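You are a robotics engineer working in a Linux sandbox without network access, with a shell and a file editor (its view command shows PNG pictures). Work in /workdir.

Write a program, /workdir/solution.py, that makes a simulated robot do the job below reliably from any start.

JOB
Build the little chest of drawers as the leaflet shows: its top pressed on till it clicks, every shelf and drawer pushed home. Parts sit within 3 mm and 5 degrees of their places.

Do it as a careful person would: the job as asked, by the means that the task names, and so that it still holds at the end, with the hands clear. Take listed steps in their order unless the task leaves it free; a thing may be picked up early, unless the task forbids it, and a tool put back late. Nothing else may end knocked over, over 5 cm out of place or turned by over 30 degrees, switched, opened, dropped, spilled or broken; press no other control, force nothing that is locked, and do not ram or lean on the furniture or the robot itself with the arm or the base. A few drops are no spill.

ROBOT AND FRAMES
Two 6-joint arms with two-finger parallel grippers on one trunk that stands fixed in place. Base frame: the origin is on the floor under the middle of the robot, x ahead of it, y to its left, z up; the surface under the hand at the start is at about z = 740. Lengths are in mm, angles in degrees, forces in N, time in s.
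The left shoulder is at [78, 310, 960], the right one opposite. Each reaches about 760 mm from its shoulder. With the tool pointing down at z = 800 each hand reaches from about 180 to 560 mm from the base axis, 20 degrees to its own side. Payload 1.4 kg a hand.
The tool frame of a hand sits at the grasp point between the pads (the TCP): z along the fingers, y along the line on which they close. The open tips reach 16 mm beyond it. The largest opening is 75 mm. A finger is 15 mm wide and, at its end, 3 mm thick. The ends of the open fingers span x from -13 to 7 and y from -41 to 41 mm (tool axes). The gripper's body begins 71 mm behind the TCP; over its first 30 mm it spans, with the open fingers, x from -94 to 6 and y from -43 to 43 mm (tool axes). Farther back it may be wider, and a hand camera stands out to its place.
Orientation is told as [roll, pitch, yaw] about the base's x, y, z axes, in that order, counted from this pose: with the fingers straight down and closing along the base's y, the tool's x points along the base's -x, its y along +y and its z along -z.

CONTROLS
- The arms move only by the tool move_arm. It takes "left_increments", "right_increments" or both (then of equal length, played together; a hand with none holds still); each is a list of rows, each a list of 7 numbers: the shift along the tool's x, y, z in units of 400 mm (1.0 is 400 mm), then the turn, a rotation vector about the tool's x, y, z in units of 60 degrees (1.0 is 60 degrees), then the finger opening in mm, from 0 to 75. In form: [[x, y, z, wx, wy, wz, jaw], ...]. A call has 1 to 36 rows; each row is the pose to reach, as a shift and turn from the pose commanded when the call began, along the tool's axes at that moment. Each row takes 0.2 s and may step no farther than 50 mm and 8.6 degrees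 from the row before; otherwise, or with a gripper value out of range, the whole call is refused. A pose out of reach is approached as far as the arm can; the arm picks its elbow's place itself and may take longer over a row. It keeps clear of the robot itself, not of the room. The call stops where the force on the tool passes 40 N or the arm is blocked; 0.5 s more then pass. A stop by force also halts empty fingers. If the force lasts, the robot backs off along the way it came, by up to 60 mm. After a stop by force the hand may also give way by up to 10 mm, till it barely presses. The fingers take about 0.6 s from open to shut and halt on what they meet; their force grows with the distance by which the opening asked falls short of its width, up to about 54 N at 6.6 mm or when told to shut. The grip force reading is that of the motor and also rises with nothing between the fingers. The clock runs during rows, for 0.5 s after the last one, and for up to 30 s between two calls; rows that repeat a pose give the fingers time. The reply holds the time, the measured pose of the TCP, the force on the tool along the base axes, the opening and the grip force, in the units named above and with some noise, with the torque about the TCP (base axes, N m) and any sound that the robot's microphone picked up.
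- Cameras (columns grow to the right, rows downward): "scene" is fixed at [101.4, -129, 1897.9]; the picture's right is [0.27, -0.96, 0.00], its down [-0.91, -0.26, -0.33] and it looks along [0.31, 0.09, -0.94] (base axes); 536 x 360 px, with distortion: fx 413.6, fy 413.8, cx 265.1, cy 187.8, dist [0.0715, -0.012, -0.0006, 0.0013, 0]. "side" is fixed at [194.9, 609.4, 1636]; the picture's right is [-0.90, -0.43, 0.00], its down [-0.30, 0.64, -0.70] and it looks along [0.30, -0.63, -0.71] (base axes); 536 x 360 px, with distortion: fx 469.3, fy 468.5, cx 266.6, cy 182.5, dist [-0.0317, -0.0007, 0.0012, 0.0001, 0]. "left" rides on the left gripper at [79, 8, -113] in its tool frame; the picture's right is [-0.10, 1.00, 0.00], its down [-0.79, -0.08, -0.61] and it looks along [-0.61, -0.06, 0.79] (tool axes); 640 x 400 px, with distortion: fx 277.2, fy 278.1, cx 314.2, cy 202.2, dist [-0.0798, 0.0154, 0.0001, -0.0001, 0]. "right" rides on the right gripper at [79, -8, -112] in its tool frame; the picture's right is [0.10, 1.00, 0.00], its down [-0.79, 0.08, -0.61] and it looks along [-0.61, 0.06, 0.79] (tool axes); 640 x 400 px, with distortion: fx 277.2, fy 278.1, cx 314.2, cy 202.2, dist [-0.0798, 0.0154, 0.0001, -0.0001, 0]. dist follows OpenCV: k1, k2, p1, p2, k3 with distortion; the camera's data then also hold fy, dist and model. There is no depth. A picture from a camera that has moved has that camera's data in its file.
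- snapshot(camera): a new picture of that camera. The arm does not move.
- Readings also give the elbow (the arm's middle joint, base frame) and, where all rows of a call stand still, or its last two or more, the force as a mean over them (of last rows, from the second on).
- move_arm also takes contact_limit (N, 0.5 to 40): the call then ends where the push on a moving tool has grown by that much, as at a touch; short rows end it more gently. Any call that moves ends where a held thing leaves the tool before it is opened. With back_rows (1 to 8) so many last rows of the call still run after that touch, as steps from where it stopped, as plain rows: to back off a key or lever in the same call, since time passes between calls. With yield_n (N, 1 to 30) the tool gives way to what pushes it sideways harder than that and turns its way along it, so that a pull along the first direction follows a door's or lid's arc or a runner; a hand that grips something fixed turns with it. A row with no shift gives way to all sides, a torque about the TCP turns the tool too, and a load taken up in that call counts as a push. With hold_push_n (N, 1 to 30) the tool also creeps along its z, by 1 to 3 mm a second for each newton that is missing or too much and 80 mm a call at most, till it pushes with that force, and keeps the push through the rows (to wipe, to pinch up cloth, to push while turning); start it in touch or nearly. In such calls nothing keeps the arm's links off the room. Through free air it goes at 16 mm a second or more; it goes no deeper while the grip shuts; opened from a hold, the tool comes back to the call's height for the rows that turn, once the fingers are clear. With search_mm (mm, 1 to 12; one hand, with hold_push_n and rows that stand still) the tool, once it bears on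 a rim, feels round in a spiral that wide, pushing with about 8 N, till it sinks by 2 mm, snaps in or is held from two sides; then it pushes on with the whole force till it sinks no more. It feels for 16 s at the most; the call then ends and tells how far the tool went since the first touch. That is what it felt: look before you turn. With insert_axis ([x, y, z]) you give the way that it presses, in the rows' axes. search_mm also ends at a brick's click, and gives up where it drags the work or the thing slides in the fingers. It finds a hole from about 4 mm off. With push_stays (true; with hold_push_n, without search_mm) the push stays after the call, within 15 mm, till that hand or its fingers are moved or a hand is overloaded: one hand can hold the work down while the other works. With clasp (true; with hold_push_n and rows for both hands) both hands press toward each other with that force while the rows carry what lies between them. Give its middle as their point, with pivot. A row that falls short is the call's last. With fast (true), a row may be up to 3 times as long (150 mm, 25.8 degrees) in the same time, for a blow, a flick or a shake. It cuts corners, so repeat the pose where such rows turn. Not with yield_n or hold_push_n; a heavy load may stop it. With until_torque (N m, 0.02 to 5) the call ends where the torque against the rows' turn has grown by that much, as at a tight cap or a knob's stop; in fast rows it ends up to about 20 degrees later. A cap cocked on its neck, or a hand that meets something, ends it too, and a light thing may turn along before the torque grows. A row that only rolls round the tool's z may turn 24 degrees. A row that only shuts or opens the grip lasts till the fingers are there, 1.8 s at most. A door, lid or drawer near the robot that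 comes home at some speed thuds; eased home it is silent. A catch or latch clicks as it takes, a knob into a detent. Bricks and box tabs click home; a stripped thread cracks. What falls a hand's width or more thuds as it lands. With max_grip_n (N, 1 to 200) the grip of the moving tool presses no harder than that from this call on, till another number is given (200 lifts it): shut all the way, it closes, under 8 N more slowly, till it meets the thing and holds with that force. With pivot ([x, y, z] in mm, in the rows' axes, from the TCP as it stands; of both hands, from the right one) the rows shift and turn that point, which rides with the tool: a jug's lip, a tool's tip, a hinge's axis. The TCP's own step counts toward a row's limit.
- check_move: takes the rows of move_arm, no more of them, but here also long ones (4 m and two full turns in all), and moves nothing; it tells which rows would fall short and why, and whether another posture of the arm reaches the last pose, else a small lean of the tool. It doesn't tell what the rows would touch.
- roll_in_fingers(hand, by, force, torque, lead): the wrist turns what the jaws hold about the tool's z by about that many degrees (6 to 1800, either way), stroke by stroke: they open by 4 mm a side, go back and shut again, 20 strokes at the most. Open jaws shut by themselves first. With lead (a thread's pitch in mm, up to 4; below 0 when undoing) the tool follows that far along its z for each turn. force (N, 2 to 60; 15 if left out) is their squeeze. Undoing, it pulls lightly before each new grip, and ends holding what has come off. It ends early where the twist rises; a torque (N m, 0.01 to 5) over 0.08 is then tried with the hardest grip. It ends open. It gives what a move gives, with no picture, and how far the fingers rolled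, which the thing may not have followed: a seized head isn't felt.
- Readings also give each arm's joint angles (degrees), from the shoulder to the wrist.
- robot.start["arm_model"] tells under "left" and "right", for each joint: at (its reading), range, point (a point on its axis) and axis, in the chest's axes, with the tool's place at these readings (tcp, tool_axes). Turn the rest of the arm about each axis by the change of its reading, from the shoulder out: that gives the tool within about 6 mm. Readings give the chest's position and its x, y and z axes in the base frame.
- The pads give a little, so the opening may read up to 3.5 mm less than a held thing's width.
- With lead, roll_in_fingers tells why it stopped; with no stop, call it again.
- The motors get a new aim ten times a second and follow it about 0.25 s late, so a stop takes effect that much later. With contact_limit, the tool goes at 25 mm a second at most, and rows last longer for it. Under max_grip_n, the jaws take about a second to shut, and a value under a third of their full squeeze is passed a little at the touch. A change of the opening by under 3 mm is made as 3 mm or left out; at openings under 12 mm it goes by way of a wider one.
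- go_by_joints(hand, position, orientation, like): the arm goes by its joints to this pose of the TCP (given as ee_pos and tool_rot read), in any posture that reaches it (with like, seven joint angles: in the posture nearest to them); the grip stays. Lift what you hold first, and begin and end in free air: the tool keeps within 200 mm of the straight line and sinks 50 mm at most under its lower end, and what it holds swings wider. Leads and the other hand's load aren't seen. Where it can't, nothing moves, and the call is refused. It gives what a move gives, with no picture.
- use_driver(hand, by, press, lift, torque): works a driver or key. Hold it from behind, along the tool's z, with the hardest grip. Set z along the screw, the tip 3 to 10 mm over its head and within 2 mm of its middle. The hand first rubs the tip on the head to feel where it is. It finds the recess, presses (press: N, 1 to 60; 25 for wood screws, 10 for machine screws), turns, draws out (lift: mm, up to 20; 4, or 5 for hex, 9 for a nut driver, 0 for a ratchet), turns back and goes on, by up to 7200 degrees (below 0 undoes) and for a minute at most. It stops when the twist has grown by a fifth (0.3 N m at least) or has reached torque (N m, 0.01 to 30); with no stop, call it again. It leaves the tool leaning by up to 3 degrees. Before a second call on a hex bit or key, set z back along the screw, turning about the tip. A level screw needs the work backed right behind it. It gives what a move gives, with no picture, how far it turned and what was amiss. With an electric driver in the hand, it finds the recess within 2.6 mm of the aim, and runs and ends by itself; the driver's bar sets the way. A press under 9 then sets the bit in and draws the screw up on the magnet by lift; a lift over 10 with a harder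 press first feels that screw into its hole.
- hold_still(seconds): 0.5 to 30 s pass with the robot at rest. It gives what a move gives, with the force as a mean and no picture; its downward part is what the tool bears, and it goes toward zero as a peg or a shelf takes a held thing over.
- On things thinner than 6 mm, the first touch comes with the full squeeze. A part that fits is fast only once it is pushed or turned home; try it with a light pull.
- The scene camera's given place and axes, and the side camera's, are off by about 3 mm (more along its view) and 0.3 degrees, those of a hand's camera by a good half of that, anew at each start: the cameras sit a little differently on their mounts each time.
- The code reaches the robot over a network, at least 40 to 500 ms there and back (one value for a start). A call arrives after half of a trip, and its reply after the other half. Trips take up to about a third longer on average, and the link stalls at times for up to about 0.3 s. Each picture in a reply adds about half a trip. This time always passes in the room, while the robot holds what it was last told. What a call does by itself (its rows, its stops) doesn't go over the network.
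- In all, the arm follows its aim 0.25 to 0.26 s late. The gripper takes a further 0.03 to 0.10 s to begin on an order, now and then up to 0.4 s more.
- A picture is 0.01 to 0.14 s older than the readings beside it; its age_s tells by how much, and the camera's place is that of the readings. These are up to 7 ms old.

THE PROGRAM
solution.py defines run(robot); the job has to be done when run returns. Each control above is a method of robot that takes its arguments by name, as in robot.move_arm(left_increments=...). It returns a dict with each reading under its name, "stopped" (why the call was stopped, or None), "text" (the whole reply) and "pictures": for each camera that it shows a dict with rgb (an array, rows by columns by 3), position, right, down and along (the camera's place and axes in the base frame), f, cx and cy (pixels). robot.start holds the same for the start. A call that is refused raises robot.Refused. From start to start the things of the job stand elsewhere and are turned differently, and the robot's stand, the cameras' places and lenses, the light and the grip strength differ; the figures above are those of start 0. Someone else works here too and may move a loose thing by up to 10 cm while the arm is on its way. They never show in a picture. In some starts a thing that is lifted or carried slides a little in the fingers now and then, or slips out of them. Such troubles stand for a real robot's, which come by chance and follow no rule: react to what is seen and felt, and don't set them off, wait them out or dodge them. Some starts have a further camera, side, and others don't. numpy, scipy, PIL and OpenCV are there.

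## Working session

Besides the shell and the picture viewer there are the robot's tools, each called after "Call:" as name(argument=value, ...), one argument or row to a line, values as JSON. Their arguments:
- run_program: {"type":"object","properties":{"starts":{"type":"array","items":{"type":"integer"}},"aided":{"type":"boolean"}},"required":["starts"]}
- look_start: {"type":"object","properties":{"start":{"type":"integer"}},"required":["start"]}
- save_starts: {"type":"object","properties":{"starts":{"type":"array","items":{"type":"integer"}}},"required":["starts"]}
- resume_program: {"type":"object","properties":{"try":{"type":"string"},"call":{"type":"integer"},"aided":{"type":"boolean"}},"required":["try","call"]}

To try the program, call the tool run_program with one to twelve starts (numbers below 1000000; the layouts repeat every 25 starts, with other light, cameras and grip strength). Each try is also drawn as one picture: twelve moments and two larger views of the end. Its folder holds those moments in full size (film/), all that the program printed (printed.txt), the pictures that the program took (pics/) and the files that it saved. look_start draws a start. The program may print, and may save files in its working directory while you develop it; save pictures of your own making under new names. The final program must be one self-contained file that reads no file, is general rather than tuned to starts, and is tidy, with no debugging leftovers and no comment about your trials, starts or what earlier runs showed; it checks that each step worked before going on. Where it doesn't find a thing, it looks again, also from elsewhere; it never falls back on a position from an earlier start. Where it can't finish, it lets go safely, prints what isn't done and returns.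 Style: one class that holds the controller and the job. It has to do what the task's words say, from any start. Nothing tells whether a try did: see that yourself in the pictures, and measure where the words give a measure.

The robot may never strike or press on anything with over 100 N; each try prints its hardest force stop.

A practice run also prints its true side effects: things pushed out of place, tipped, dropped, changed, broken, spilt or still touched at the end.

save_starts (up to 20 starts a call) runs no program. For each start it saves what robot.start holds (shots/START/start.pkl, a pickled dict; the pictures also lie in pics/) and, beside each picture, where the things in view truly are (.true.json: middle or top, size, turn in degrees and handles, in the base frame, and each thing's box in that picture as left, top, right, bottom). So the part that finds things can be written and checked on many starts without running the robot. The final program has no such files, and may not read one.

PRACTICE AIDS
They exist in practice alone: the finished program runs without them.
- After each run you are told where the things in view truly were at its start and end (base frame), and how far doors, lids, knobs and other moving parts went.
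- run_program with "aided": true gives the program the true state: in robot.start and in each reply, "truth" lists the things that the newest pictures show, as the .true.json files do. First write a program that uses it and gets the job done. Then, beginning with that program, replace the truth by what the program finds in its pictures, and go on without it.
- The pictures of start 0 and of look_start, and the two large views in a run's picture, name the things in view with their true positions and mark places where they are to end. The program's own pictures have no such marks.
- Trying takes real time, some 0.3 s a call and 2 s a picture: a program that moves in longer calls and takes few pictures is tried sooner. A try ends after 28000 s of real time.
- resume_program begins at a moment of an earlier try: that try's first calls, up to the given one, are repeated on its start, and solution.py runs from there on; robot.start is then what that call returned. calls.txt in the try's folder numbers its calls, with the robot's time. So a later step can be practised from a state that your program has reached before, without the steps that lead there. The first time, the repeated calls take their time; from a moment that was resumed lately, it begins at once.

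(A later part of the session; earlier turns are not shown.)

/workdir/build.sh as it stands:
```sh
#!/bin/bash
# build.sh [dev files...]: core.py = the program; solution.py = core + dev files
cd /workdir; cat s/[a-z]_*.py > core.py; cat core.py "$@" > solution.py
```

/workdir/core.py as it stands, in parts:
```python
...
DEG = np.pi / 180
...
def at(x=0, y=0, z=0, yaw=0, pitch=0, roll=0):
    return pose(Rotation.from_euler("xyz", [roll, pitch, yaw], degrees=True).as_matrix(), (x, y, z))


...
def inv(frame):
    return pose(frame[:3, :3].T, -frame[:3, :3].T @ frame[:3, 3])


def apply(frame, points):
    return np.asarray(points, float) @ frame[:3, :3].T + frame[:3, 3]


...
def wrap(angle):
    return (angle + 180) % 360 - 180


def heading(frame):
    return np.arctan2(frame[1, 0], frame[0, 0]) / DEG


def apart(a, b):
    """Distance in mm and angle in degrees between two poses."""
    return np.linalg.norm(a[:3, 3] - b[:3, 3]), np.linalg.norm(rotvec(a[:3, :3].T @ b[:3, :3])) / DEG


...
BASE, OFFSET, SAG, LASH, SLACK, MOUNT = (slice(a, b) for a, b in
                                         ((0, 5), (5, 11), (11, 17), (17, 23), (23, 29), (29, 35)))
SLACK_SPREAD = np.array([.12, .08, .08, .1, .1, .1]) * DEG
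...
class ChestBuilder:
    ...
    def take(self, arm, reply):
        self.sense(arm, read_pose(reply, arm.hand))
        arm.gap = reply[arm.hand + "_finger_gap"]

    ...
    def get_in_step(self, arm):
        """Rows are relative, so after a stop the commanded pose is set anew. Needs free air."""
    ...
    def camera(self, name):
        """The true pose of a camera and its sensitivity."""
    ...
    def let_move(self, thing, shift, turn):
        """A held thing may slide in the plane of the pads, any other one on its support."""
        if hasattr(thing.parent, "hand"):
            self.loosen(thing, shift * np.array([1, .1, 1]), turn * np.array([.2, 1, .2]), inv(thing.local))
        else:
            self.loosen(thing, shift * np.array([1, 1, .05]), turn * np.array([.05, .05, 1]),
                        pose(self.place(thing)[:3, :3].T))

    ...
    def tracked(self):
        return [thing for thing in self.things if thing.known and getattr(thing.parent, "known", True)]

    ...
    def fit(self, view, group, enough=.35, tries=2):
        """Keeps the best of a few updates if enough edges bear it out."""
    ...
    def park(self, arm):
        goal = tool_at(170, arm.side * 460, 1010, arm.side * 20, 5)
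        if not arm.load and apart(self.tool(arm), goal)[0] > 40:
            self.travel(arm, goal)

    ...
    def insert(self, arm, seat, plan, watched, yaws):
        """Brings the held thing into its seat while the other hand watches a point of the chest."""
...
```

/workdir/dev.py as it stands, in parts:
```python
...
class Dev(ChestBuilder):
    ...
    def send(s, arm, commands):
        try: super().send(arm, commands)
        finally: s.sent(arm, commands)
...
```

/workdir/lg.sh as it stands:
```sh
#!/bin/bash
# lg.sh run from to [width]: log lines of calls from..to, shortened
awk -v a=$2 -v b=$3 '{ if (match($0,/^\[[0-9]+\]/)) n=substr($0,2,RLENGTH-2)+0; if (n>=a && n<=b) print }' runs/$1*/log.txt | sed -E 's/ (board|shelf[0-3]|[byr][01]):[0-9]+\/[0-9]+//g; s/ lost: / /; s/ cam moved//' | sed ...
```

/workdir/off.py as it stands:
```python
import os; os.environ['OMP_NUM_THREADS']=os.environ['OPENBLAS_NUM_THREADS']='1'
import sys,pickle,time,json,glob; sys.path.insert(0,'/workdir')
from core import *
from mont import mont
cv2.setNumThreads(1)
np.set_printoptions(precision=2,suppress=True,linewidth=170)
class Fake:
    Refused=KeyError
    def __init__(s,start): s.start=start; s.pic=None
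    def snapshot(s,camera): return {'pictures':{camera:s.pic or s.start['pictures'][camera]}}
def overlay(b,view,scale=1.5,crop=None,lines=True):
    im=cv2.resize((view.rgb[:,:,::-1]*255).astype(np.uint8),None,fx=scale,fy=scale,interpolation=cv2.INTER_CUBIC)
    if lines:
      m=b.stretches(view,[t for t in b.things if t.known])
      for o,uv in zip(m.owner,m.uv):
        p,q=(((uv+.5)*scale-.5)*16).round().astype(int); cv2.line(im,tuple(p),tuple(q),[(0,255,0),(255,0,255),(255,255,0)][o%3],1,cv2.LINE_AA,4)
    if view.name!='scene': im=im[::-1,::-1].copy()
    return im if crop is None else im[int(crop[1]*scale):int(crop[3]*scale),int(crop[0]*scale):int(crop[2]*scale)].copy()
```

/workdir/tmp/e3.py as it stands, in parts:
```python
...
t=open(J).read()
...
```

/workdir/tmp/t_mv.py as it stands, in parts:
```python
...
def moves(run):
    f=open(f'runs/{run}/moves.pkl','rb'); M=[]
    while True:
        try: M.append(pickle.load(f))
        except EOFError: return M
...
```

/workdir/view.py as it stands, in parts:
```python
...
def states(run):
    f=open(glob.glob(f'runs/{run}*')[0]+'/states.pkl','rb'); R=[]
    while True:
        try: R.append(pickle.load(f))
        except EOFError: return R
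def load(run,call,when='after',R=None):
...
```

View /workdir/tmp/a.png

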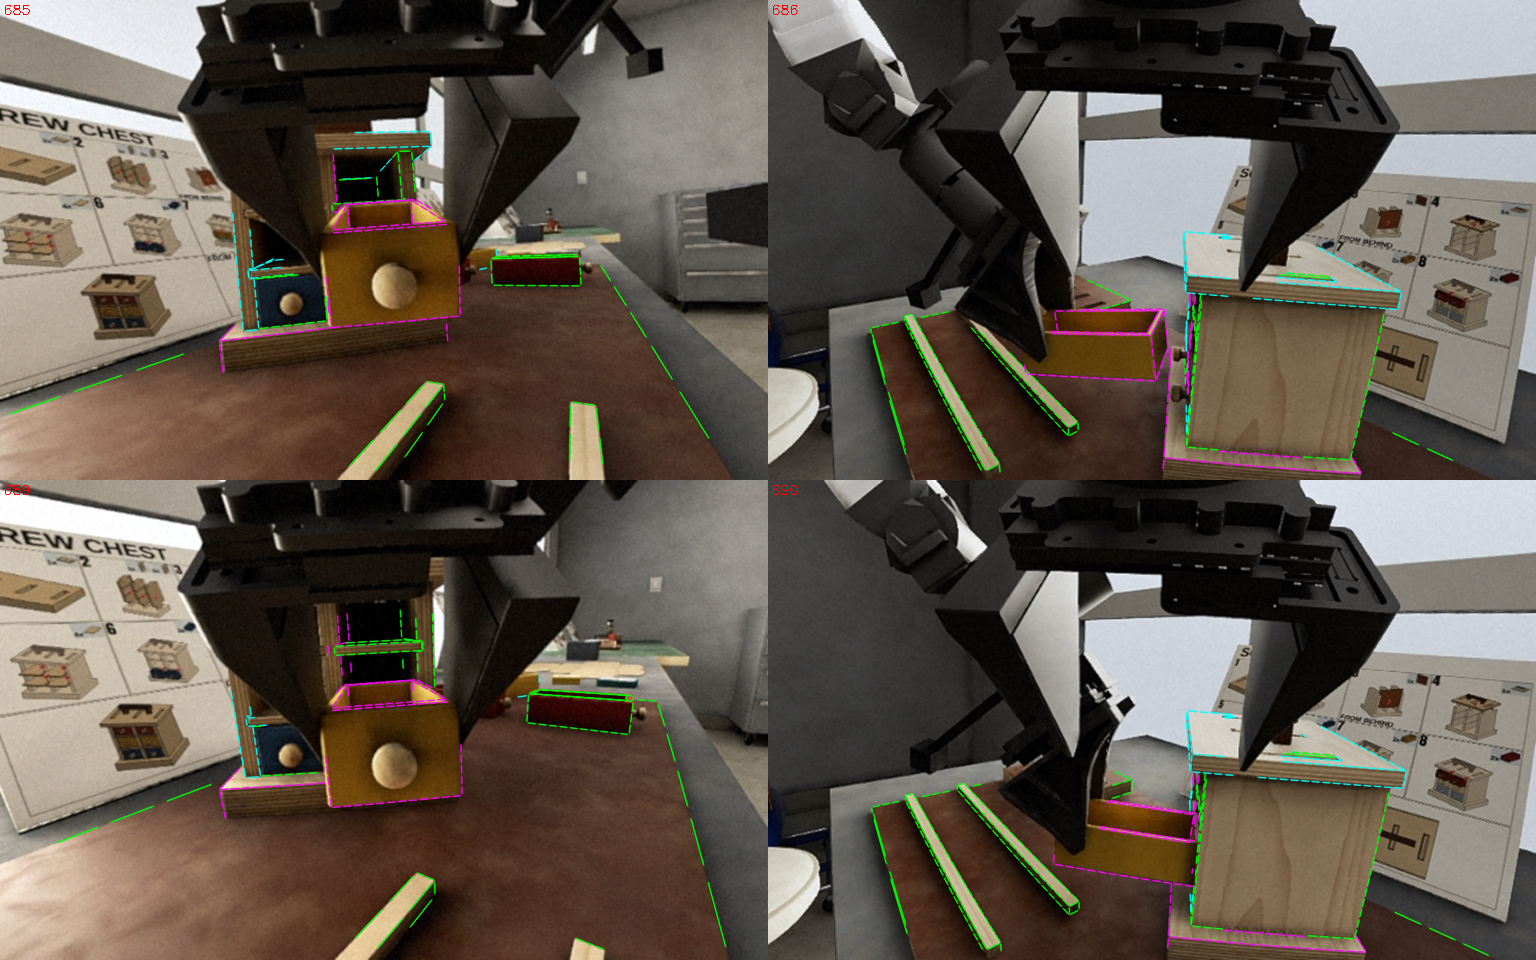

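```bash
cd /workdir; python view.py 019_start5 2 1.0 443 445 2>&1 | tail -1; cat > tmp/bias.py <<'EOF'
import sys; sys.path.insert(0,'/workdir')
from view import *
R=states(sys.argv[1]); last=None
for s in R:
    if int(sys.argv[2])<=s['call']<=int(sys.argv[3]):
        d=pickle.loads(s['after']); x=np.round(d['left'].bias/DEG,1)
        if last is None or np.abs(x-last).max()>.25: print(s['call'],x); last=x
EOF
python tmp/bias.py 019_start5 230 470; grep "settle l" runs/019_start5/log.txt | awk -F'[][]' '$2>395 && $2<446' | cut -c1-80
```

```text
232 [-0.   0.  -0.2 -0.2 -0.1 -0. ]
239 [ 0.1  0.4 -0.6 -0.2 -0.4  0.2]
245 [ 0.4  0.5 -1.1 -0.1 -0.4  0.2]
253 [ 0.4  0.7 -1.2 -0.  -0.7  0.3]
270 [ 0.5  0.6 -1.2 -0.1 -0.3  0.8]
273 [ 0.6  0.4 -1.2  0.2 -0.1  0.7]
277 [ 0.4  0.7 -1.2 -0.3 -0.3  0.8]
287 [ 0.6  0.8 -1.3 -0.2 -0.   0.7]
291 [ 0.6  0.5 -1.3 -0.  -0.   0.7]
305 [ 0.6  0.7 -1.1 -0.2 -0.4  0.6]
311 [ 0.5  1.1 -1.  -0.2 -0.6  0.7]
315 [ 0.6  0.8 -1.  -0.1 -0.7  0.6]
319 [ 0.5  0.7 -1.3 -0.1 -0.7  0.5]
342 [ 0.7  0.9 -1.2 -0.2 -0.3  0.9]
354 [ 0.7  0.5 -1.2 -0.3  0.   0.8]
360 [ 0.6  0.5 -1.2  0.1 -0.2  0.8]
376 [ 0.7  1.  -1.1 -0.5 -0.4  0.8]
382 [ 1.2  1.7 -1.  -0.6 -0.4  1.2]
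386 [ 0.8  1.1 -1.  -0.5 -0.6  0.8]
390 [ 0.4  0.6 -1.  -0.3 -0.7  0.5]
413 [ 0.4  0.7 -1.1 -0.4 -0.4  0.6]
437 [ 1.   1.2 -0.9 -0.7 -0.3  1.1]
443 [ 1.5  1.9 -0.3 -1.4 -0.3  1.4]
459 [ 0.8  1.1 -0.9 -0.7 -0.5  0.8]
463 [ 0.7  0.8 -0.8 -0.4 -0.6  0.8]
[396] settle l 1 err [-0.8, 0.2, 0.0] [-0.0, 0.2, -0.0]
[411] settle l 1 err [-0.3, 2.4, 0.1] [-0.0, 0.1, -0.2]
[414] settle l 1 err [-1.8, -1.0, -0.9] [-0.0, 0.2, -0.3]
[417] settle l 1 err [-0.6, -0.5, -0.9] [0.1, 0.1, -0.1]
[420] settle l 1 err [0.1, -0.2, 0.8] [-0.1, -0.2, -0.1]
[423] settle l 1 err [-1.3, -1.6, -0.3] [0.1, -0.0, 0.0]
[427] settle l 2 err [0.5, -0.0, 0.8] [-0.1, -0.1, -0.1]
[436] settle l 1 err [4.5, 5.1, 5.9] [0.1, -1.0, 0.5]
[439] settle l 2 err [2.4, 1.5, 3.0] [0.1, -0.3, 0.4]
```

View /workdir/tmp/a.png

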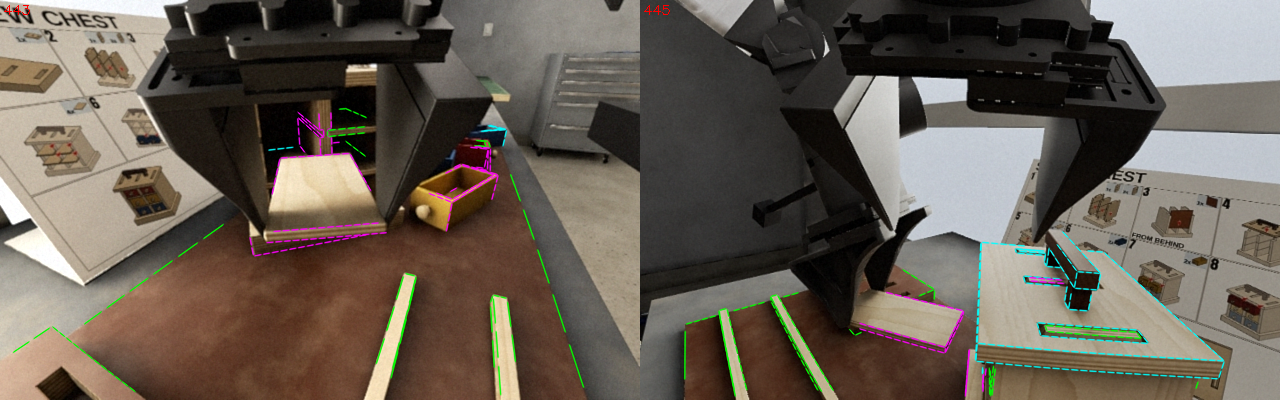

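```bash
cd /workdir; ./lg.sh 019_start5 229 254 130 | grep -v look; grep -h TEXT runs/019_start*/log.txt | cut -c1-200 | head; python - <<'EOF'
import pickle,numpy as np
np.set_printoptions(precision=1,suppress=True,linewidth=170)
f=open('/workdir/runs/019_start5/moves.pkl','rb')
while True:
    try: m=pickle.load(f)
    except EOFError: break
    if (175<=m['call']<=253 or 430<m['call']<440) and m['hand']=='left': print(m['call'],m['hand'],m['q']*57.3,(m['cmd']-m['q'])*57.3,m['f'])
    if m['call']==436: print(m['text'])
EOF
```

```text
[230] jaw r 40 39.60 0.00
[233]   support top 0.68
[233]   offset top [0.3, 0.3, 0.3]
[233] CHECKPOINT s8 real 238 wait 191 cpu 32
[233] STEP slide a shelf in
[233] grip l shelf0 2 11.35 [370.8, 40.4, 757.9] -0.09
[233] route r 3 [170.0, -460.0, 1010.0] 0.2s
[235] route l 2 [316.8, 40.5, 828.9] 0.1s
[238] settle l 1 err [-1.3, 4.2, 0.8] [0.7, -0.2, -0.1]
[241] settle l 2 err [-0.4, 1.5, -1.1] [0.0, 0.2, 0.1]
[242] jaw l 0 58.80 58.10
[243] route l 2 [377.0, 66.4, 822.8] 0.1s
[245] route r 2 [356.7, -106.1, 941.5] 0.1s
[248] settle l 1 err [0.8, 2.2, 0.3] [0.1, -0.2, 0.1]
[250]   support shelf0 0.65
[250]   offset shelf0 [-2.0, 3.0, -0.3]
[252] settle l 2 err [0.1, -0.6, -0.7] [0.1, -0.3, 0.1]
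[254]   support shelf0 0.64
[254]   offset shelf0 [0.7, -0.8, -0.9]
[226] TEXT ['stopped in row 12 (right hand): the arm was blocked; the commanded pose is now the measured one']
[227] TEXT ['stopped in row 13 (right hand): the arm was blocked; the commanded pose is now the measured one']
[228] TEXT ['heard: snap', 'stopped in row 14 (right hand): the arm was blocked; the commanded pose is now the measured one']
176 left [ 27.2   3.  121.9  21.7  43.6 -47.2] [ 0.1 -0.8 -0.3 -0.2 -0.9 -0.2] [0.8, -1.2, -3.4]
177 left [ 17.   -2.  115.9  43.   38.7 -61.1] [-0.4 -0.5 -1.1  1.1 -0.5 -0.9] [-0.3, -2.6, -4.5]
179 left [-49.6 -11.8 106.5  79.8  89.7 -27.8] [-0.1 -0.5 -0.5  0.7  0.6  0.2] [1.4, -0.3, -1.2]
182 left [35.5 35.4 54.5 47.7 81.6 -8.3] [ 0.1  0.3  0.5 -1.1 -0.4  0.4] [2.1, -1.0, -0.6]
201 left [-49.6 -11.6 107.   79.8  89.8 -28.5] [ 0.2 -0.6  0.5  0.8  0.5  0.1] [2.5, 0.9, 2.6]
212 left [ 33.3  19.5  81.3  37.7  80.2 -10.1] [ 0.1  0.8 -1.  -0.4 -0.6  0.4] [-3.7, 2.0, -2.2]
236 left [ 46.8  22.4 113.4  30.5 105.3  46.4] [ 0.4  1.3 -1.  -0.4  0.   0.4] [0.5, -0.2, 1.7]
238 left [ 46.8  25.9 114.8  25.2 105.4  46.1] [ 0.2  0.6 -0.8 -0.3 -0.6  0.3] [3.5, -4.1, -1.8]
240 left [ 46.6  30.8 116.6  18.6 104.9  46.3] [ 0.3  0.6 -1.2 -0.2 -0.6  0.2] [-1.4, 0.7, 0.5]
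241 left [ 46.7  31.1 116.2  18.5 104.7  46.4] [ 0.4  0.5 -1.2 -0.  -0.4  0.2] [-0.9, 1.2, 0.0]
242 left [ 46.7  31.1 116.2  18.5 104.7  46.4] [ 0.4  0.5 -1.2 -0.  -0.4  0.2] [-1.4, 0.7, 0.7]
243 left [ 46.5  26.5 113.1  26.2 104.7  46.2] [ 0.2 -0.7 -0.9 -0.2 -0.6 -0. ] [-0.2, -0.8, -3.5]
244 left [ 35.2  27.9 106.2  27.6  83.4 -20.9] [ 0.1  1.2 -1.6 -0.2 -1.6 -0. ] [-4.9, 1.7, 0.0]
248 left [ 36.   31.3 101.3  28.1  83.5 -19.6] [ 0.4  0.7 -1.5 -0.1 -0.7  0.4] [3.0, -0.8, -0.1]
251 left [ 36.2  31.3 100.9  28.4  83.2 -19.3] [ 0.5  0.6 -1.1 -0.5 -0.5  0.5] [0.6, -0.4, 0.4]
252 left [ 36.6  31.4 101.3  27.7  83.8 -18.9] [ 0.3  0.6 -1.3 -0.  -0.9  0.2] [2.8, -2.6, -1.0]
434 left [  0.   -4.2 146.4  11.1  91.7   1.5] [ 0.4  0.4  0.   0.  -0.1  0.9] [4.9, -0.3, -1.5]
436 left [ -0.6   1.4 149.3   2.5  91.4   0.8] [ 1.4  1.5 -0.6 -1.  -0.2  1.4] [-3.0, -0.2, -2.6]
clock: 844.3
left_ee_pos: [327.7, 306.1, 805.4]
left_tool_rot: [1.0, -26.8, 1.5]
left_ft_force: [-3.0, -0.2, -2.6]
left_ft_torque: [-0.02, -0.12, 0.07]
left_finger_gap: 74.2
left_grip_force: 0.1
left_joint angles: [-0.5, 1.5, 0.0, 149.2, 2.6, 91.4, 0.9]
left_elbow: [87.0, 300.0, 1224.1]
right_ee_pos: [180.9, -446.1, 1015.2]
right_tool_rot: [1.9, -1.5, -21.0]
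right_ft_force: [0.3, 1.2, -2.3]
right_ft_torque: [0.02, -0.11, -0.03]
right_finger_gap: 74.6
right_grip_force: 0.1
right_joint angles: [-46.7, -9.4, 0.0, 105.0, 83.9, 87.6, -25.7]
right_elbow: [43.9, -283.0, 1220.1]
left joints allow a turn about the tool's z of: [120.0, -120.0]
chest position: [0.0, -0.0, 959.9]
chest axes: [[1.0, 0.0, 0.0], [0.0, 1.0, 0.0], [0.0, 0.0, 1.0]]
stops so far: 3
438 left [ -0.1  10.1 151.7  -8.3  91.5   1.1] [ 1.6  1.8 -0.3 -1.3 -0.2  1.6] [-1.2, 0.8, 2.6]
439 left [  0.2  10.2 151.9  -8.3  91.8   1.6] [ 1.6  2.1 -0.1 -1.7 -0.4  1.4] [-0.9, -0.1, 6.0]
```

```bash
cd /workdir; cat > x.py <<'EOF'
def script(b):
    L,R=b.arms
    for a in b.arms: b.get_in_step(a); b.park(a)
    def shake(a):
        c=a.command.copy(); n=11
        b.send(a,[c+a.tremor*s*(-1)**i for i,s in enumerate(np.r_[np.linspace(2.1,.7,9),0,0])]); return (c-a.joints)/DEG
    for case in ('none','joints','stop','none'):
        b.get_in_step(L); b.get_in_step(R); b.get_in_step(L)
        for sg in (1,-1):
            q=L.joints+sg*np.array([4,4,4,-4,4,4])*DEG
        q=L.joints+(1 if case in('none','stop') else -1)*np.array([4,4,4,-4,4,4])*DEG
        b.send(L,[q]*3); before=(L.command-L.joints)/DEG
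        if case=='joints': b.get_in_step(R)
        if case=='stop':
            r=b.robot.move_arm(right_increments=[[0,0,.02*k,0,0,0,75] for k in range(1,4)],until_torque=None,contact_limit=.5) if 0 else b.robot.move_arm(right_increments=[[0,0,.02*k,0,0,0,75] for k in range(1,6)],contact_limit=.5)
            print('stopped',r['stopped']); b.take(R,r)
        print(case,before.round(2),shake(L).round(2))
EOF
./build.sh dev.py x.py
```

```text
(no output)
```

Call:
run_program(
  starts=[5],
  aided=true,
)

```text
start 5: the program ran to its end; ended at 35 s after 26 calls; force stops 0; side effects: none; picture: runs/020_start5/film.png
truly, at the start (base frame, mm): chest side middle [556.0, 278.0, 833.0], turned -90.0 degrees; chest divider middle [550.0, 234.0, 833.0], turned -90.0 degrees; chest side middle [556.0, 190.0, 833.0], turned -90.0 degrees; chest back panel middle [550.0, 317.0, 820.0], turned 0.0 degrees; chest shelf middle [375.0, 300.0, 761.0], turned -90.0 degrees; chest shelf middle [375.0, 214.0, 761.0], turned -90.0 degrees; chest shelf middle [375.0, 128.0, 761.0], turned -90.0 degrees; chest shelf middle [375.0, 42.0, 761.0], turned -90.0 degrees; blue screw drawer middle [343.0, -469.0, 768.0], turned -49.0 degrees; blue screw drawer middle [453.0, -264.0, 768.0], turned 86.0 degrees; yellow screw drawer middle [388.0, -147.0, 768.0], turned 149.0 degrees; yellow screw drawer middle [534.0, -492.0, 768.0], turned 152.0 degrees; red screw drawer middle [543.0, -345.0, 768.0], turned -90.0 degrees; red screw drawer middle [383.0, -345.0, 768.0], turned -90.0 degrees; chest top middle [545.0, 77.0, 771.0], turned 0.0 degrees; chest parts board middle [465.0, -100.0, 755.0], turned -90.0 degrees
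truly, at the end (base frame, mm): chest side middle [556.0, 278.0, 833.0], turned -90.0 degrees; chest divider middle [550.0, 234.0, 833.0], turned -90.0 degrees; chest side middle [556.0, 190.0, 833.0], turned -90.0 degrees; chest back panel middle [550.0, 317.0, 820.0], turned 0.0 degrees; chest shelf middle [375.0, 300.0, 761.0], turned -90.0 degrees; chest shelf middle [375.0, 214.0, 761.0], turned -90.0 degrees; chest shelf middle [375.0, 128.0, 761.0], turned -90.0 degrees; chest shelf middle [375.0, 42.0, 761.0], turned -90.0 degrees; blue screw drawer middle [343.0, -469.0, 768.0], turned -49.0 degrees; blue screw drawer middle [453.0, -264.0, 768.0], turned 86.0 degrees; yellow screw drawer middle [388.0, -147.0, 768.0], turned 149.0 degrees; yellow screw drawer middle [534.0, -492.0, 768.0], turned 152.0 degrees; red screw drawer middle [543.0, -345.0, 768.0], turned -90.0 degrees; red screw drawer middle [383.0, -345.0, 768.0], turned -90.0 degrees; chest top middle [545.0, 77.0, 771.0], turned 0.0 degrees; hinge box middle [360.0, -735.0, 748.0], turned -6.0 degrees
none [ 0.09  0.44  0.42 -0.53  0.41  0.49] [-0.15 -0.18 -0.09  0.01  0.   -0.15]
joints [-0.26 -0.23 -0.63  0.46 -0.68 -0.43] [-0.1  -0.24 -0.01 -0.15 -0.07 -0.07]
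stopped stopped in row 1 (right hand): the force on the tool changed by as much as was asked; the commanded pose now lies on the row's line, as far along as the tool got
stop [ 0.55  0.67  0.19 -0.4   0.87  0.71] [ 0.83  0.51 -0.01 -0.26  0.87  1.09]
none [ 0.74  0.41  0.44 -0.29  0.6   0.7 ] [ 0.03 -0.27  0.17 -0.07 -0.07 -0.12]
```

```bash
cd /workdir; ./lg.sh 019_start5 1468 1489 150 | grep -v -E "settle|route" | uniq | cut -c1-140; python view.py 019_start5 2 1.2 1486 1488 1489 1590
```

```text
[1468] look r  0.2 0.02 plint:11/68 top:124/60 right:44/54 divid:9/57 left:2/82 lost:r1 0.3s
[1468]   support r0 0.70
[1468]   offset r0 [-4.9, -0.0, -0.3]
[1468] PUSHED r0 78 [-4.9, -0.0, -0.3] chest moved 4.9 0.9
[1468] TROUBLE slide a red drawer in the drawer is not home
[1472] look r  1.4 0.11 plint:10/32 top:121/59 right:44/58 divid:6/55 left:2/81 lost:r1 0.1s
[1472]   offset r0 [-4.9, -0.0, -0.3]
[1474] look l  1.5 0.17 plint:11/68 top:55/27 right:32/66 divid:39/61 left:54/66 lost:r1 0.1s
[1474]   offset r0 [-5.0, -0.5, -0.2]
[1477]   touch -1.6 [-2.4, -0.8, -10.0] seen -5.0
[1478] look r  0.5 0.08 plint:7/82 top:107/62 right:43/64 divid:7/49 left:2/81 lost:r1 0.1s
[1478]   touch -1.7 [-2.5, -1.3, -9.9] seen -1.6
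[1481]   touch -0.2 [-0.6, 2.3, 7.6] seen -1.6
[1482] look r  0.4 0.03 plint:17/83 top:105/64 right:45/58 divid:11/53 left:2/76 lost:r1 0.7s
[1482]   touch -2.2 [-2.5, -2.5, 7.5] seen -0.2
[1485]   touch -3.6 [-4.3, 1.4, 2.8] seen -0.2
[1486] look r  0.3 0.04 plint:11/91 top:109/63 right:42/59 divid:11/57 left:2/78 lost:r1 0.1s
[1486]   touch -3.3 [-3.9, 4.4, 2.8] seen -1.7
[1488] look l  2.1 0.36 plint:41/83 top:48/41 right:30/76 divid:37/57 left:54/71 lost:r1 0.1s
[1489] look r  0.2 0.07 plint:11/92 top:122/51 right:42/44 divid:10/61 left:2/72 lost:r1 0.1s
[1489]   support r0 0.41
[1489]   offset r0 [-1.3, -0.0, -0.2]
[1489] PUSHED r0 17 [-1.3, -0.0, -0.2] chest moved 2.5 0.9
[1489] CHECKPOINT s17 real 1310 wait 1184 cpu 116
[1489] STEP slide a red drawer in
```

View /workdir/tmp/a.png

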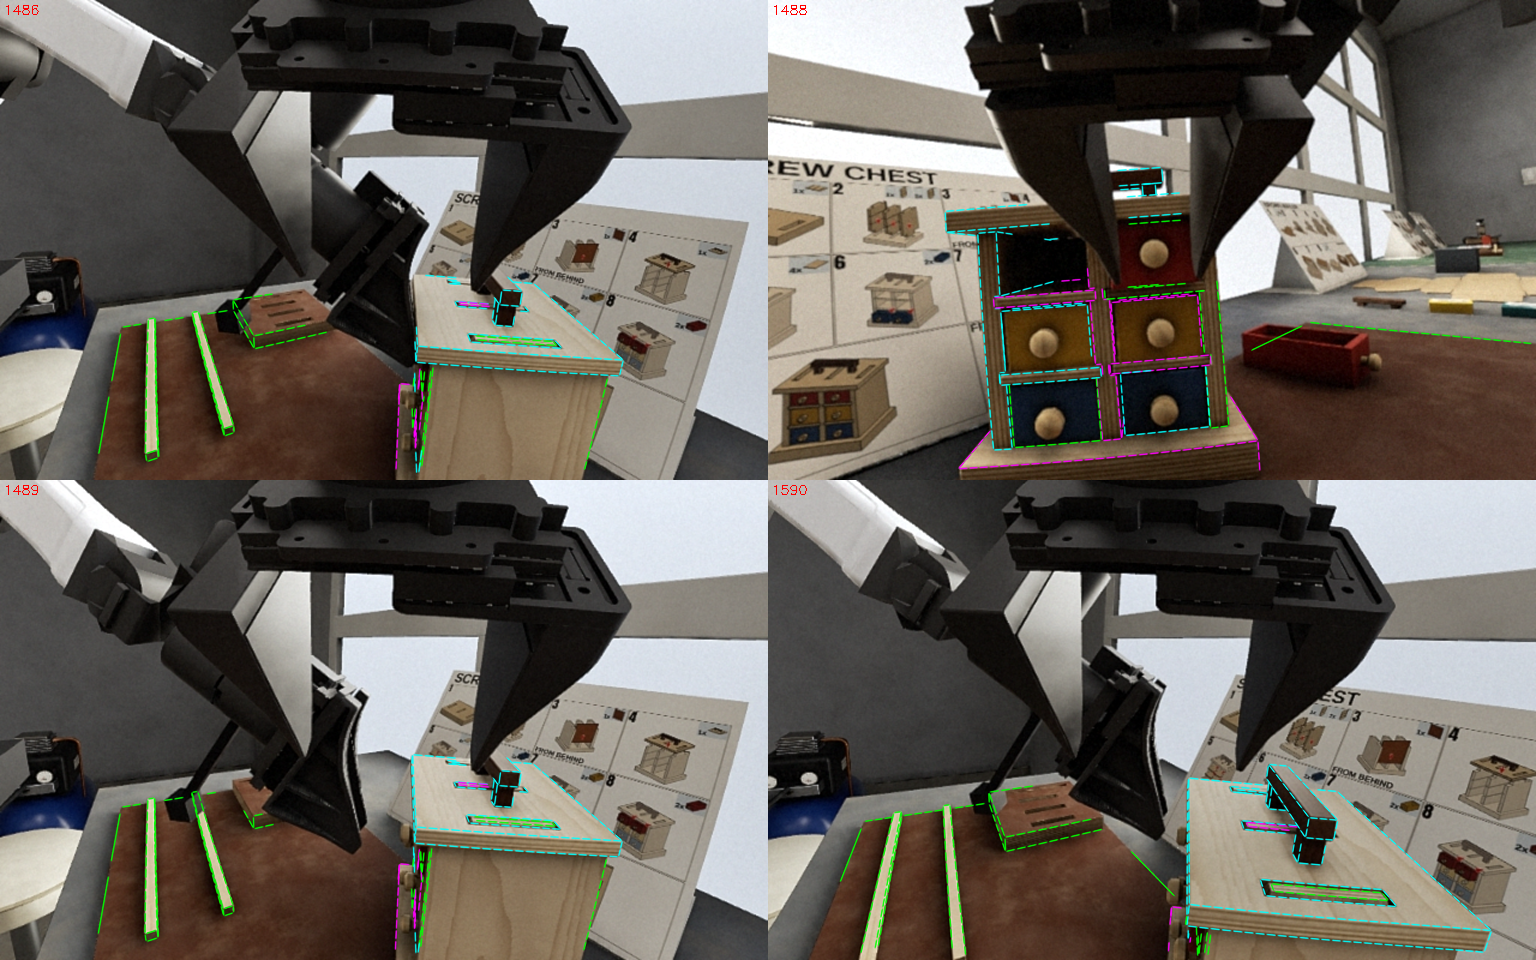

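```bash
cd /workdir; cat > tmp/rel.py <<'EOF'
# rel.py RUN from to name : truth of things whose name contains NAME, in the frame of the divider (truth) ; and chest estimate error
import sys; sys.path.insert(0,'/workdir')
from view import *
R=states(sys.argv[1]); last=None
for s in R:
    if int(sys.argv[2])<=s['call']<=int(sys.argv[3]) and s['truth']:
        T=s['truth']; d=[x for x in T if 'divider' in x['name']] or [x for x in T if 'chest top' in x['name']]
        if not d: continue
        d=d[0]; D=pickle.loads(s['after']); C=D['plinth'].local
        y=d['yaw']+90; y=y if abs(wrap(y-heading(C)))<90 else y+180
        F=at(*d['centre'][:2],749,y)
        print(s['call'],s['cam'][0],'chest',np.round(F[:2,3],1),'dz %.1f'%d['centre'][2],'est',np.round((inv(F)@C)[:2,3],1),[np.round(apply(inv(F),x['centre']),1).tolist() for x in T if sys.argv[4] in x['name'] and np.linalg.norm(apply(inv(F),x['centre'])[:2])<220])
EOF
python tmp/rel.py 019_start5 1455 1492 'red screw' | cut -c1-150
```

```text
1457 r chest [ 610. -153.] dz 835.0 est [-4.8 -1.2] [[70.2, -191.5, 19.0], [-13.4, -32.7, 135.0]]
1461 r chest [ 610. -154.] dz 835.0 est [-5.3 -0.5] [[69.5, -190.7, 19.0], [-13.4, -32.7, 135.0]]
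1465 r chest [ 611. -154.] dz 835.0 est [-5.6 -0.7] [[68.8, -191.4, 19.0], [-14.2, -33.3, 135.0]]
1467 l chest [ 608. -154.] dz 835.0 est [-3.3  1.3] [[71.1, -189.5, 19.0], [-14.9, -34.0, 134.0]]
1468 r chest [ 608. -154.] dz 835.0 est [-5.8 -2.4] [[71.1, -189.5, 19.0], [-14.9, -34.0, 134.0]]
1472 r chest [ 608. -154.] dz 835.0 est [-5.6 -2.4] [[71.1, -189.5, 19.0], [-14.9, -34.0, 134.0]]
1474 l chest [ 608. -154.] dz 835.0 est [-5.4 -2.3] [[71.1, -189.5, 19.0], [-14.9, -34.0, 134.0]]
1478 r chest [ 608. -154.] dz 835.0 est [-5.4 -1.7] [[71.1, -189.5, 19.0], [-12.8, -33.5, 134.0]]
1482 r chest [ 611. -154.] dz 835.0 est [-6.1  1.1] [[68.8, -191.4, 19.0], [-12.0, -32.9, 135.0]]
1486 r chest [ 609. -154.] dz 835.0 est [-5.  -0.8] [[70.3, -190.1, 19.0], [-12.0, -32.9, 134.0]]
1488 l chest [ 608. -154.] dz 835.0 est [-4.1 -0.1] [[71.1, -189.5, 19.0], [-12.8, -33.5, 134.0]]
1489 r chest [ 608. -154.] dz 835.0 est [-4.2 -0.4] [[71.1, -189.5, 19.0], [-12.8, -33.5, 134.0]]
```

```bash
cd /workdir; python tmp/events.py 019 2>&1 | tail -12 | cut -c1-170; grep -n -E "search" runs/019_start5/log.txt | awk -F'[][]' '$2>45' | cut -c1-100 | head -20; grep -c . runs/019_start5/log.txt
```

```text
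019_start0 74 lifts 6 65 plinth moved [-2. 80.  0.]; 184 back slid [ 2. -4. -4.]
019_start2 50 lifts 3 63 plinth moved [  0. 102.   0.]
019_start5 592 lifts 22 63 plinth moved [-1. 41.  0.]; 452 shelf slid [-4. -3.  2.]; 468 shelf slid [ 2.  3. -0.]; 587 plinth moved [ 15. -14.   0.]; 677 drawer slid [-30
019_start7 159 lifts 6 64 plinth moved [12.  9.  0.]; 174 back slid [ 1. -6. -1.]
019_start8 50 lifts 3 64 plinth moved [ -2. 114.   0.]
360:[299] search r1 True [355.9, -272.0, 748.7] 85.37
628:[526] search r1 False [357.1, -264.7, 747.4] 84.78
1727:[1492] search r1 True [546.5, -346.0, 749.0] 4.38
1860
```

```bash
cd /workdir; grep -E "^\[(299|526)\] look" runs/019_start5/log.txt | cut -c1-250; python view.py 019_start5 2 1.2 299b 299a
```

```text
[299] look l  cam moved 0.3 0.10 board:12/10 plint:78/46 top:2/31 right:25/27 divid:12/79 left:83/59 back:4/8 shelf0:9/65 b0:40/67 b1:50/52 y0:77/71 y1:13/48 r0:45/46 r1:22/55 lost: 1.3s
[526] look r  cam moved 1.8 0.38 board:159/71 plint:9/93 divid:1/94 b0:165/55 b1:41/68 y0:64/81 y1:42/71 r0:41/61 r1:49/29 lost:r1 1.2s
```

View /workdir/tmp/a.png

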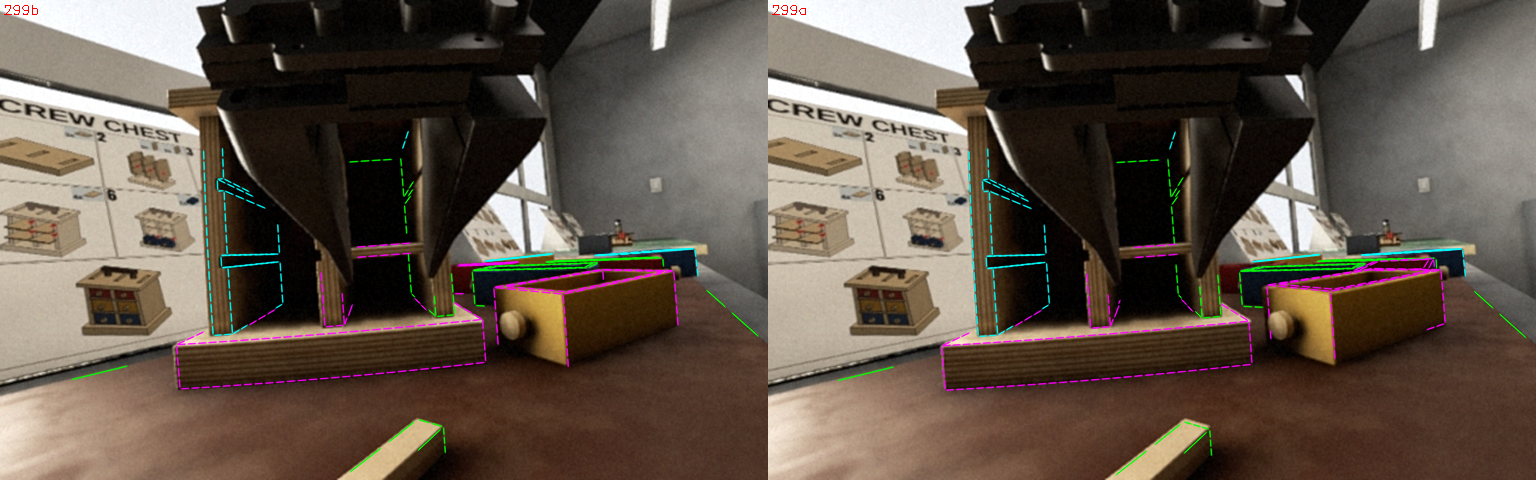

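```bash
cd /workdir; cat > tmp/q2.py <<'EOF'
import sys; sys.path.insert(0,'/workdir')
from view import *
R=states('019_start5')
for mode in ('none','slack','chest','both','many'):
    b,v,s=load('019_start5',299,'before',R); arm=b.left
    i=np.arange(arm.block.start,arm.block.stop)[SLACK]
    if mode in('slack','both'): b.covariance[i,i]+=(2*SLACK_SPREAD)**2
    if mode=='many': b.covariance[i,i]+=(6*SLACK_SPREAD)**2
    if mode in('chest','both','many'): b.let_move(b.plinth,3,1.5)
    c0=b.camera('left')[0]; p0=b.plinth.local; e0=arm.errors.copy()
    g=b.tracked(); ok=b.fit(v,g,.35,3)
    print(mode,ok,'cam %.1f %.2f'%apart(c0,b.camera('left')[0]),(inv(p0)@b.plinth.local)[:3,3],'%.1f'%apart(p0,b.plinth.local)[1],(arm.errors-e0)[SLACK]/DEG,' '.join('%s:%d/%.0f'%(t.kind[:5],t.shown,100*t.support) for t in g if t.shown>10))
EOF
python tmp/q2.py; python tmp/rel.py 019_start5 283 300 'chest shelf' | cut -c1-120
```

```text
none True cam 0.9 0.10 [ 0.01  0.36 -0.02] 0.1 [ 0.09 -0.   -0.08  0.03 -0.01  0.06] board:12/8 plint:78/47 right:25/27 divid:12/79 left :83/59 drawe:38/48 drawe:50/52 drawe:81/49 drawe:13/49 drawe:43/30 drawe:22/21
slack True cam 0.7 0.16 [ 0.02  0.3  -0.19] 0.1 [ 0.15  0.09 -0.06 -0.02  0.15 -0.06] board:12/64 plint:77/34 right:26/19 divid:12/66 left :83/56 drawe:38/66 drawe:50/51 drawe:81/70 drawe:25/65 drawe:43/72 drawe:22/45
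chest True cam 0.3 0.11 [-3.31 -0.11 -0.24] 0.7 [ 0.05 -0.01  0.02  0.05  0.09 -0.04] board:11/68 plint:79/52 right:26/33 divid:12/57 left :82/62 drawe:38/67 drawe:50/54 drawe:82/70 drawe:25/62 drawe:43/67 drawe:22/41
both True cam 0.5 0.15 [-3.36 -0.24 -0.17] 0.9 [ 0.08 -0.05  0.05  0.08  0.15 -0.05] board:11/67 plint:79/52 right:25/34 divid:12/59 left :82/62 drawe:38/66 drawe:50/50 drawe:81/71 drawe:25/65 drawe:43/70 drawe:22/40
many True cam 0.7 0.17 [-4.07 -1.07 -0.12] 1.9 [ 0.09 -0.09  0.08  0.08  0.18 -0.05] plint:79/51 right:25/30 divid:12/52 left :83/60 drawe:38/65 drawe:50/51 drawe:81/71 drawe:25/65 drawe:43/71 drawe:22/42
283 r chest [530. -70.] dz 835.0 est [-0.9 -4.7] [[-16.8, -33.1, 66.0]]
287 r chest [530. -70.] dz 835.0 est [-0.9 -4.7] [[-4.8, -32.9, 66.0]]
291 r chest [532. -72.] dz 837.0 est [-0.9 -5. ] [[1.6, -33.2, 68.0]]
294 r chest [535. -76.] dz 835.0 est [-0.8 -3.5] [[2.3, -32.4, 67.0]]
297 r chest [538. -78.] dz 837.0 est [-1.2 -4.4] [[1.6, -33.2, 69.0]]
299 l chest [536. -76.] dz 835.0 est [ 1.6 -3.8] [[1.6, -33.2, 66.0]]
300 r chest [536. -76.] dz 835.0 est [-1.3 -4. ] [[1.6, -33.2, 66.0]]
```

```bash
cd /workdir; python view.py 019_start5 2 2.4 287n 291n 294n 297n 160,120,480,400; python - <<'EOF'
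import pickle,numpy as np
np.set_printoptions(precision=1,suppress=True,linewidth=170)
f=open('/workdir/runs/019_start5/moves.pkl','rb')
while True:
    try: m=pickle.load(f)
    except EOFError: break
    if (282<=m['call']<=298 or 572<m['call']<582) and m['hand']=='left': print(m['call'],m['q']*57.3,(m['cmd']-m['q'])*57.3,m['f'],m['t'])
EOF
```

```text
282 [ 38.1  33.6 118.4 -27.1  81.6  -4.2] [ 0.8  1.6 -2.   0.5  0.6  1.1] [-2.3, 3.3, 1.7] [-0.05, -0.08, -0.05]
284 [ 38.   33.  120.5 -28.1  81.7  -4.2] [ 0.7  0.7 -1.3 -0.4 -0.1  0.6] [2.5, -2.8, -3.5] [0.0, -0.02, 0.08]
285 [ 37.9  32.7 120.4 -28.4  81.6  -4.4] [ 0.7  0.8 -1.2 -0.2  0.   0.7] [-1.0, 1.5, 1.0] [0.03, 0.05, 0.03]
286 [ 38.7  35.9 114.8 -26.1  82.1  -4.1] [ 0.8  1.3 -2.1  1.   0.5  1.1] [-3.5, 3.4, 0.8] [-0.02, -0.07, -0.08]
288 [ 38.7  35.4 116.5 -26.9  82.2  -4.1] [ 0.5  0.3 -1.2  0.2 -0.2  0.7] [2.8, -3.0, -2.6] [0.01, 0.0, -0.01]
289 [ 38.2  35.  116.7 -26.5  81.9  -4.1] [ 0.7  0.4 -1.3 -0.1  0.   0.7] [0.6, -0.9, -1.5] [-0.05, -0.07, -0.06]
290 [ 38.6  35.9 112.6 -23.9  82.2  -3.8] [ 1.   2.3 -2.6  0.2  0.6  1. ] [-9.4, 8.3, 4.1] [-0.47, -0.54, 0.08]
292 [ 39.   35.3 115.5 -26.1  83.   -3.6] [ 0.5  0.7 -1.6  0.1 -0.1  0.7] [-1.1, 1.3, -2.0] [-0.06, -0.07, 0.01]
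293 [ 39.3  36.7 111.6 -23.4  83.4  -3.4] [ 0.6  2.1 -2.6  0.2  0.1  1. ] [-7.2, 6.6, 3.1] [-0.41, -0.49, 0.0]
295 [ 38.8  36.5 113.2 -24.6  82.5  -4. ] [ 0.5  0.5 -1.2 -0.  -0.2  0.8] [-0.4, -0.2, -2.1] [-0.08, -0.04, -0.01]
296 [ 39.   37.1 110.  -22.3  82.7  -3.4] [ 0.7  2.4 -2.6  0.3  0.3  0.8] [-8.9, 7.7, 3.7] [-0.36, -0.57, 0.11]
298 [ 37.5  31.3 122.7 -28.8  81.6  -4.2] [ 0.8 -0.2 -0.5 -0.9 -0.2  0.5] [3.6, -4.7, -1.3] [0.06, 0.06, 0.07]
573 [ 38.   42.4 108.5 -25.7  80.8  -4.9] [ 1.1  1.3 -2.4  0.7  0.6  0.9] [-6.7, 5.7, 2.3] [-0.16, -0.16, 0.0]
575 [ 38.   41.6 111.  -27.7  80.8  -5. ] [ 0.7  0.2 -1.4  0.4  0.1  0.7] [3.7, -2.7, -1.7] [0.06, 0.03, 0.0]
576 [ 38.4  43.1 106.7 -23.4  81.2  -4.7] [ 0.9  1.4 -2.5 -0.7  0.4  1. ] [-5.0, 4.8, 1.4] [-0.29, -0.25, -0.09]
578 [ 38.2  41.6 110.8 -27.4  81.3  -4.5] [ 0.7  0.4 -1.8  0.3 -0.1  0.4] [0.8, -1.4, -3.6] [-0.03, -0.09, 0.01]
579 [ 38.   41.6 110.3 -27.2  80.9  -4.8] [ 0.7  0.5 -1.5  0.1  0.1  0.6] [0.9, -0.6, -1.4] [-0.05, 0.03, -0.07]
580 [ 38.3  43.4 106.8 -24.4  81.3  -4.5] [ 1.1  1.4 -2.8  0.1  0.7  1. ] [-5.1, 5.3, 1.3] [-0.29, -0.28, -0.17]
```

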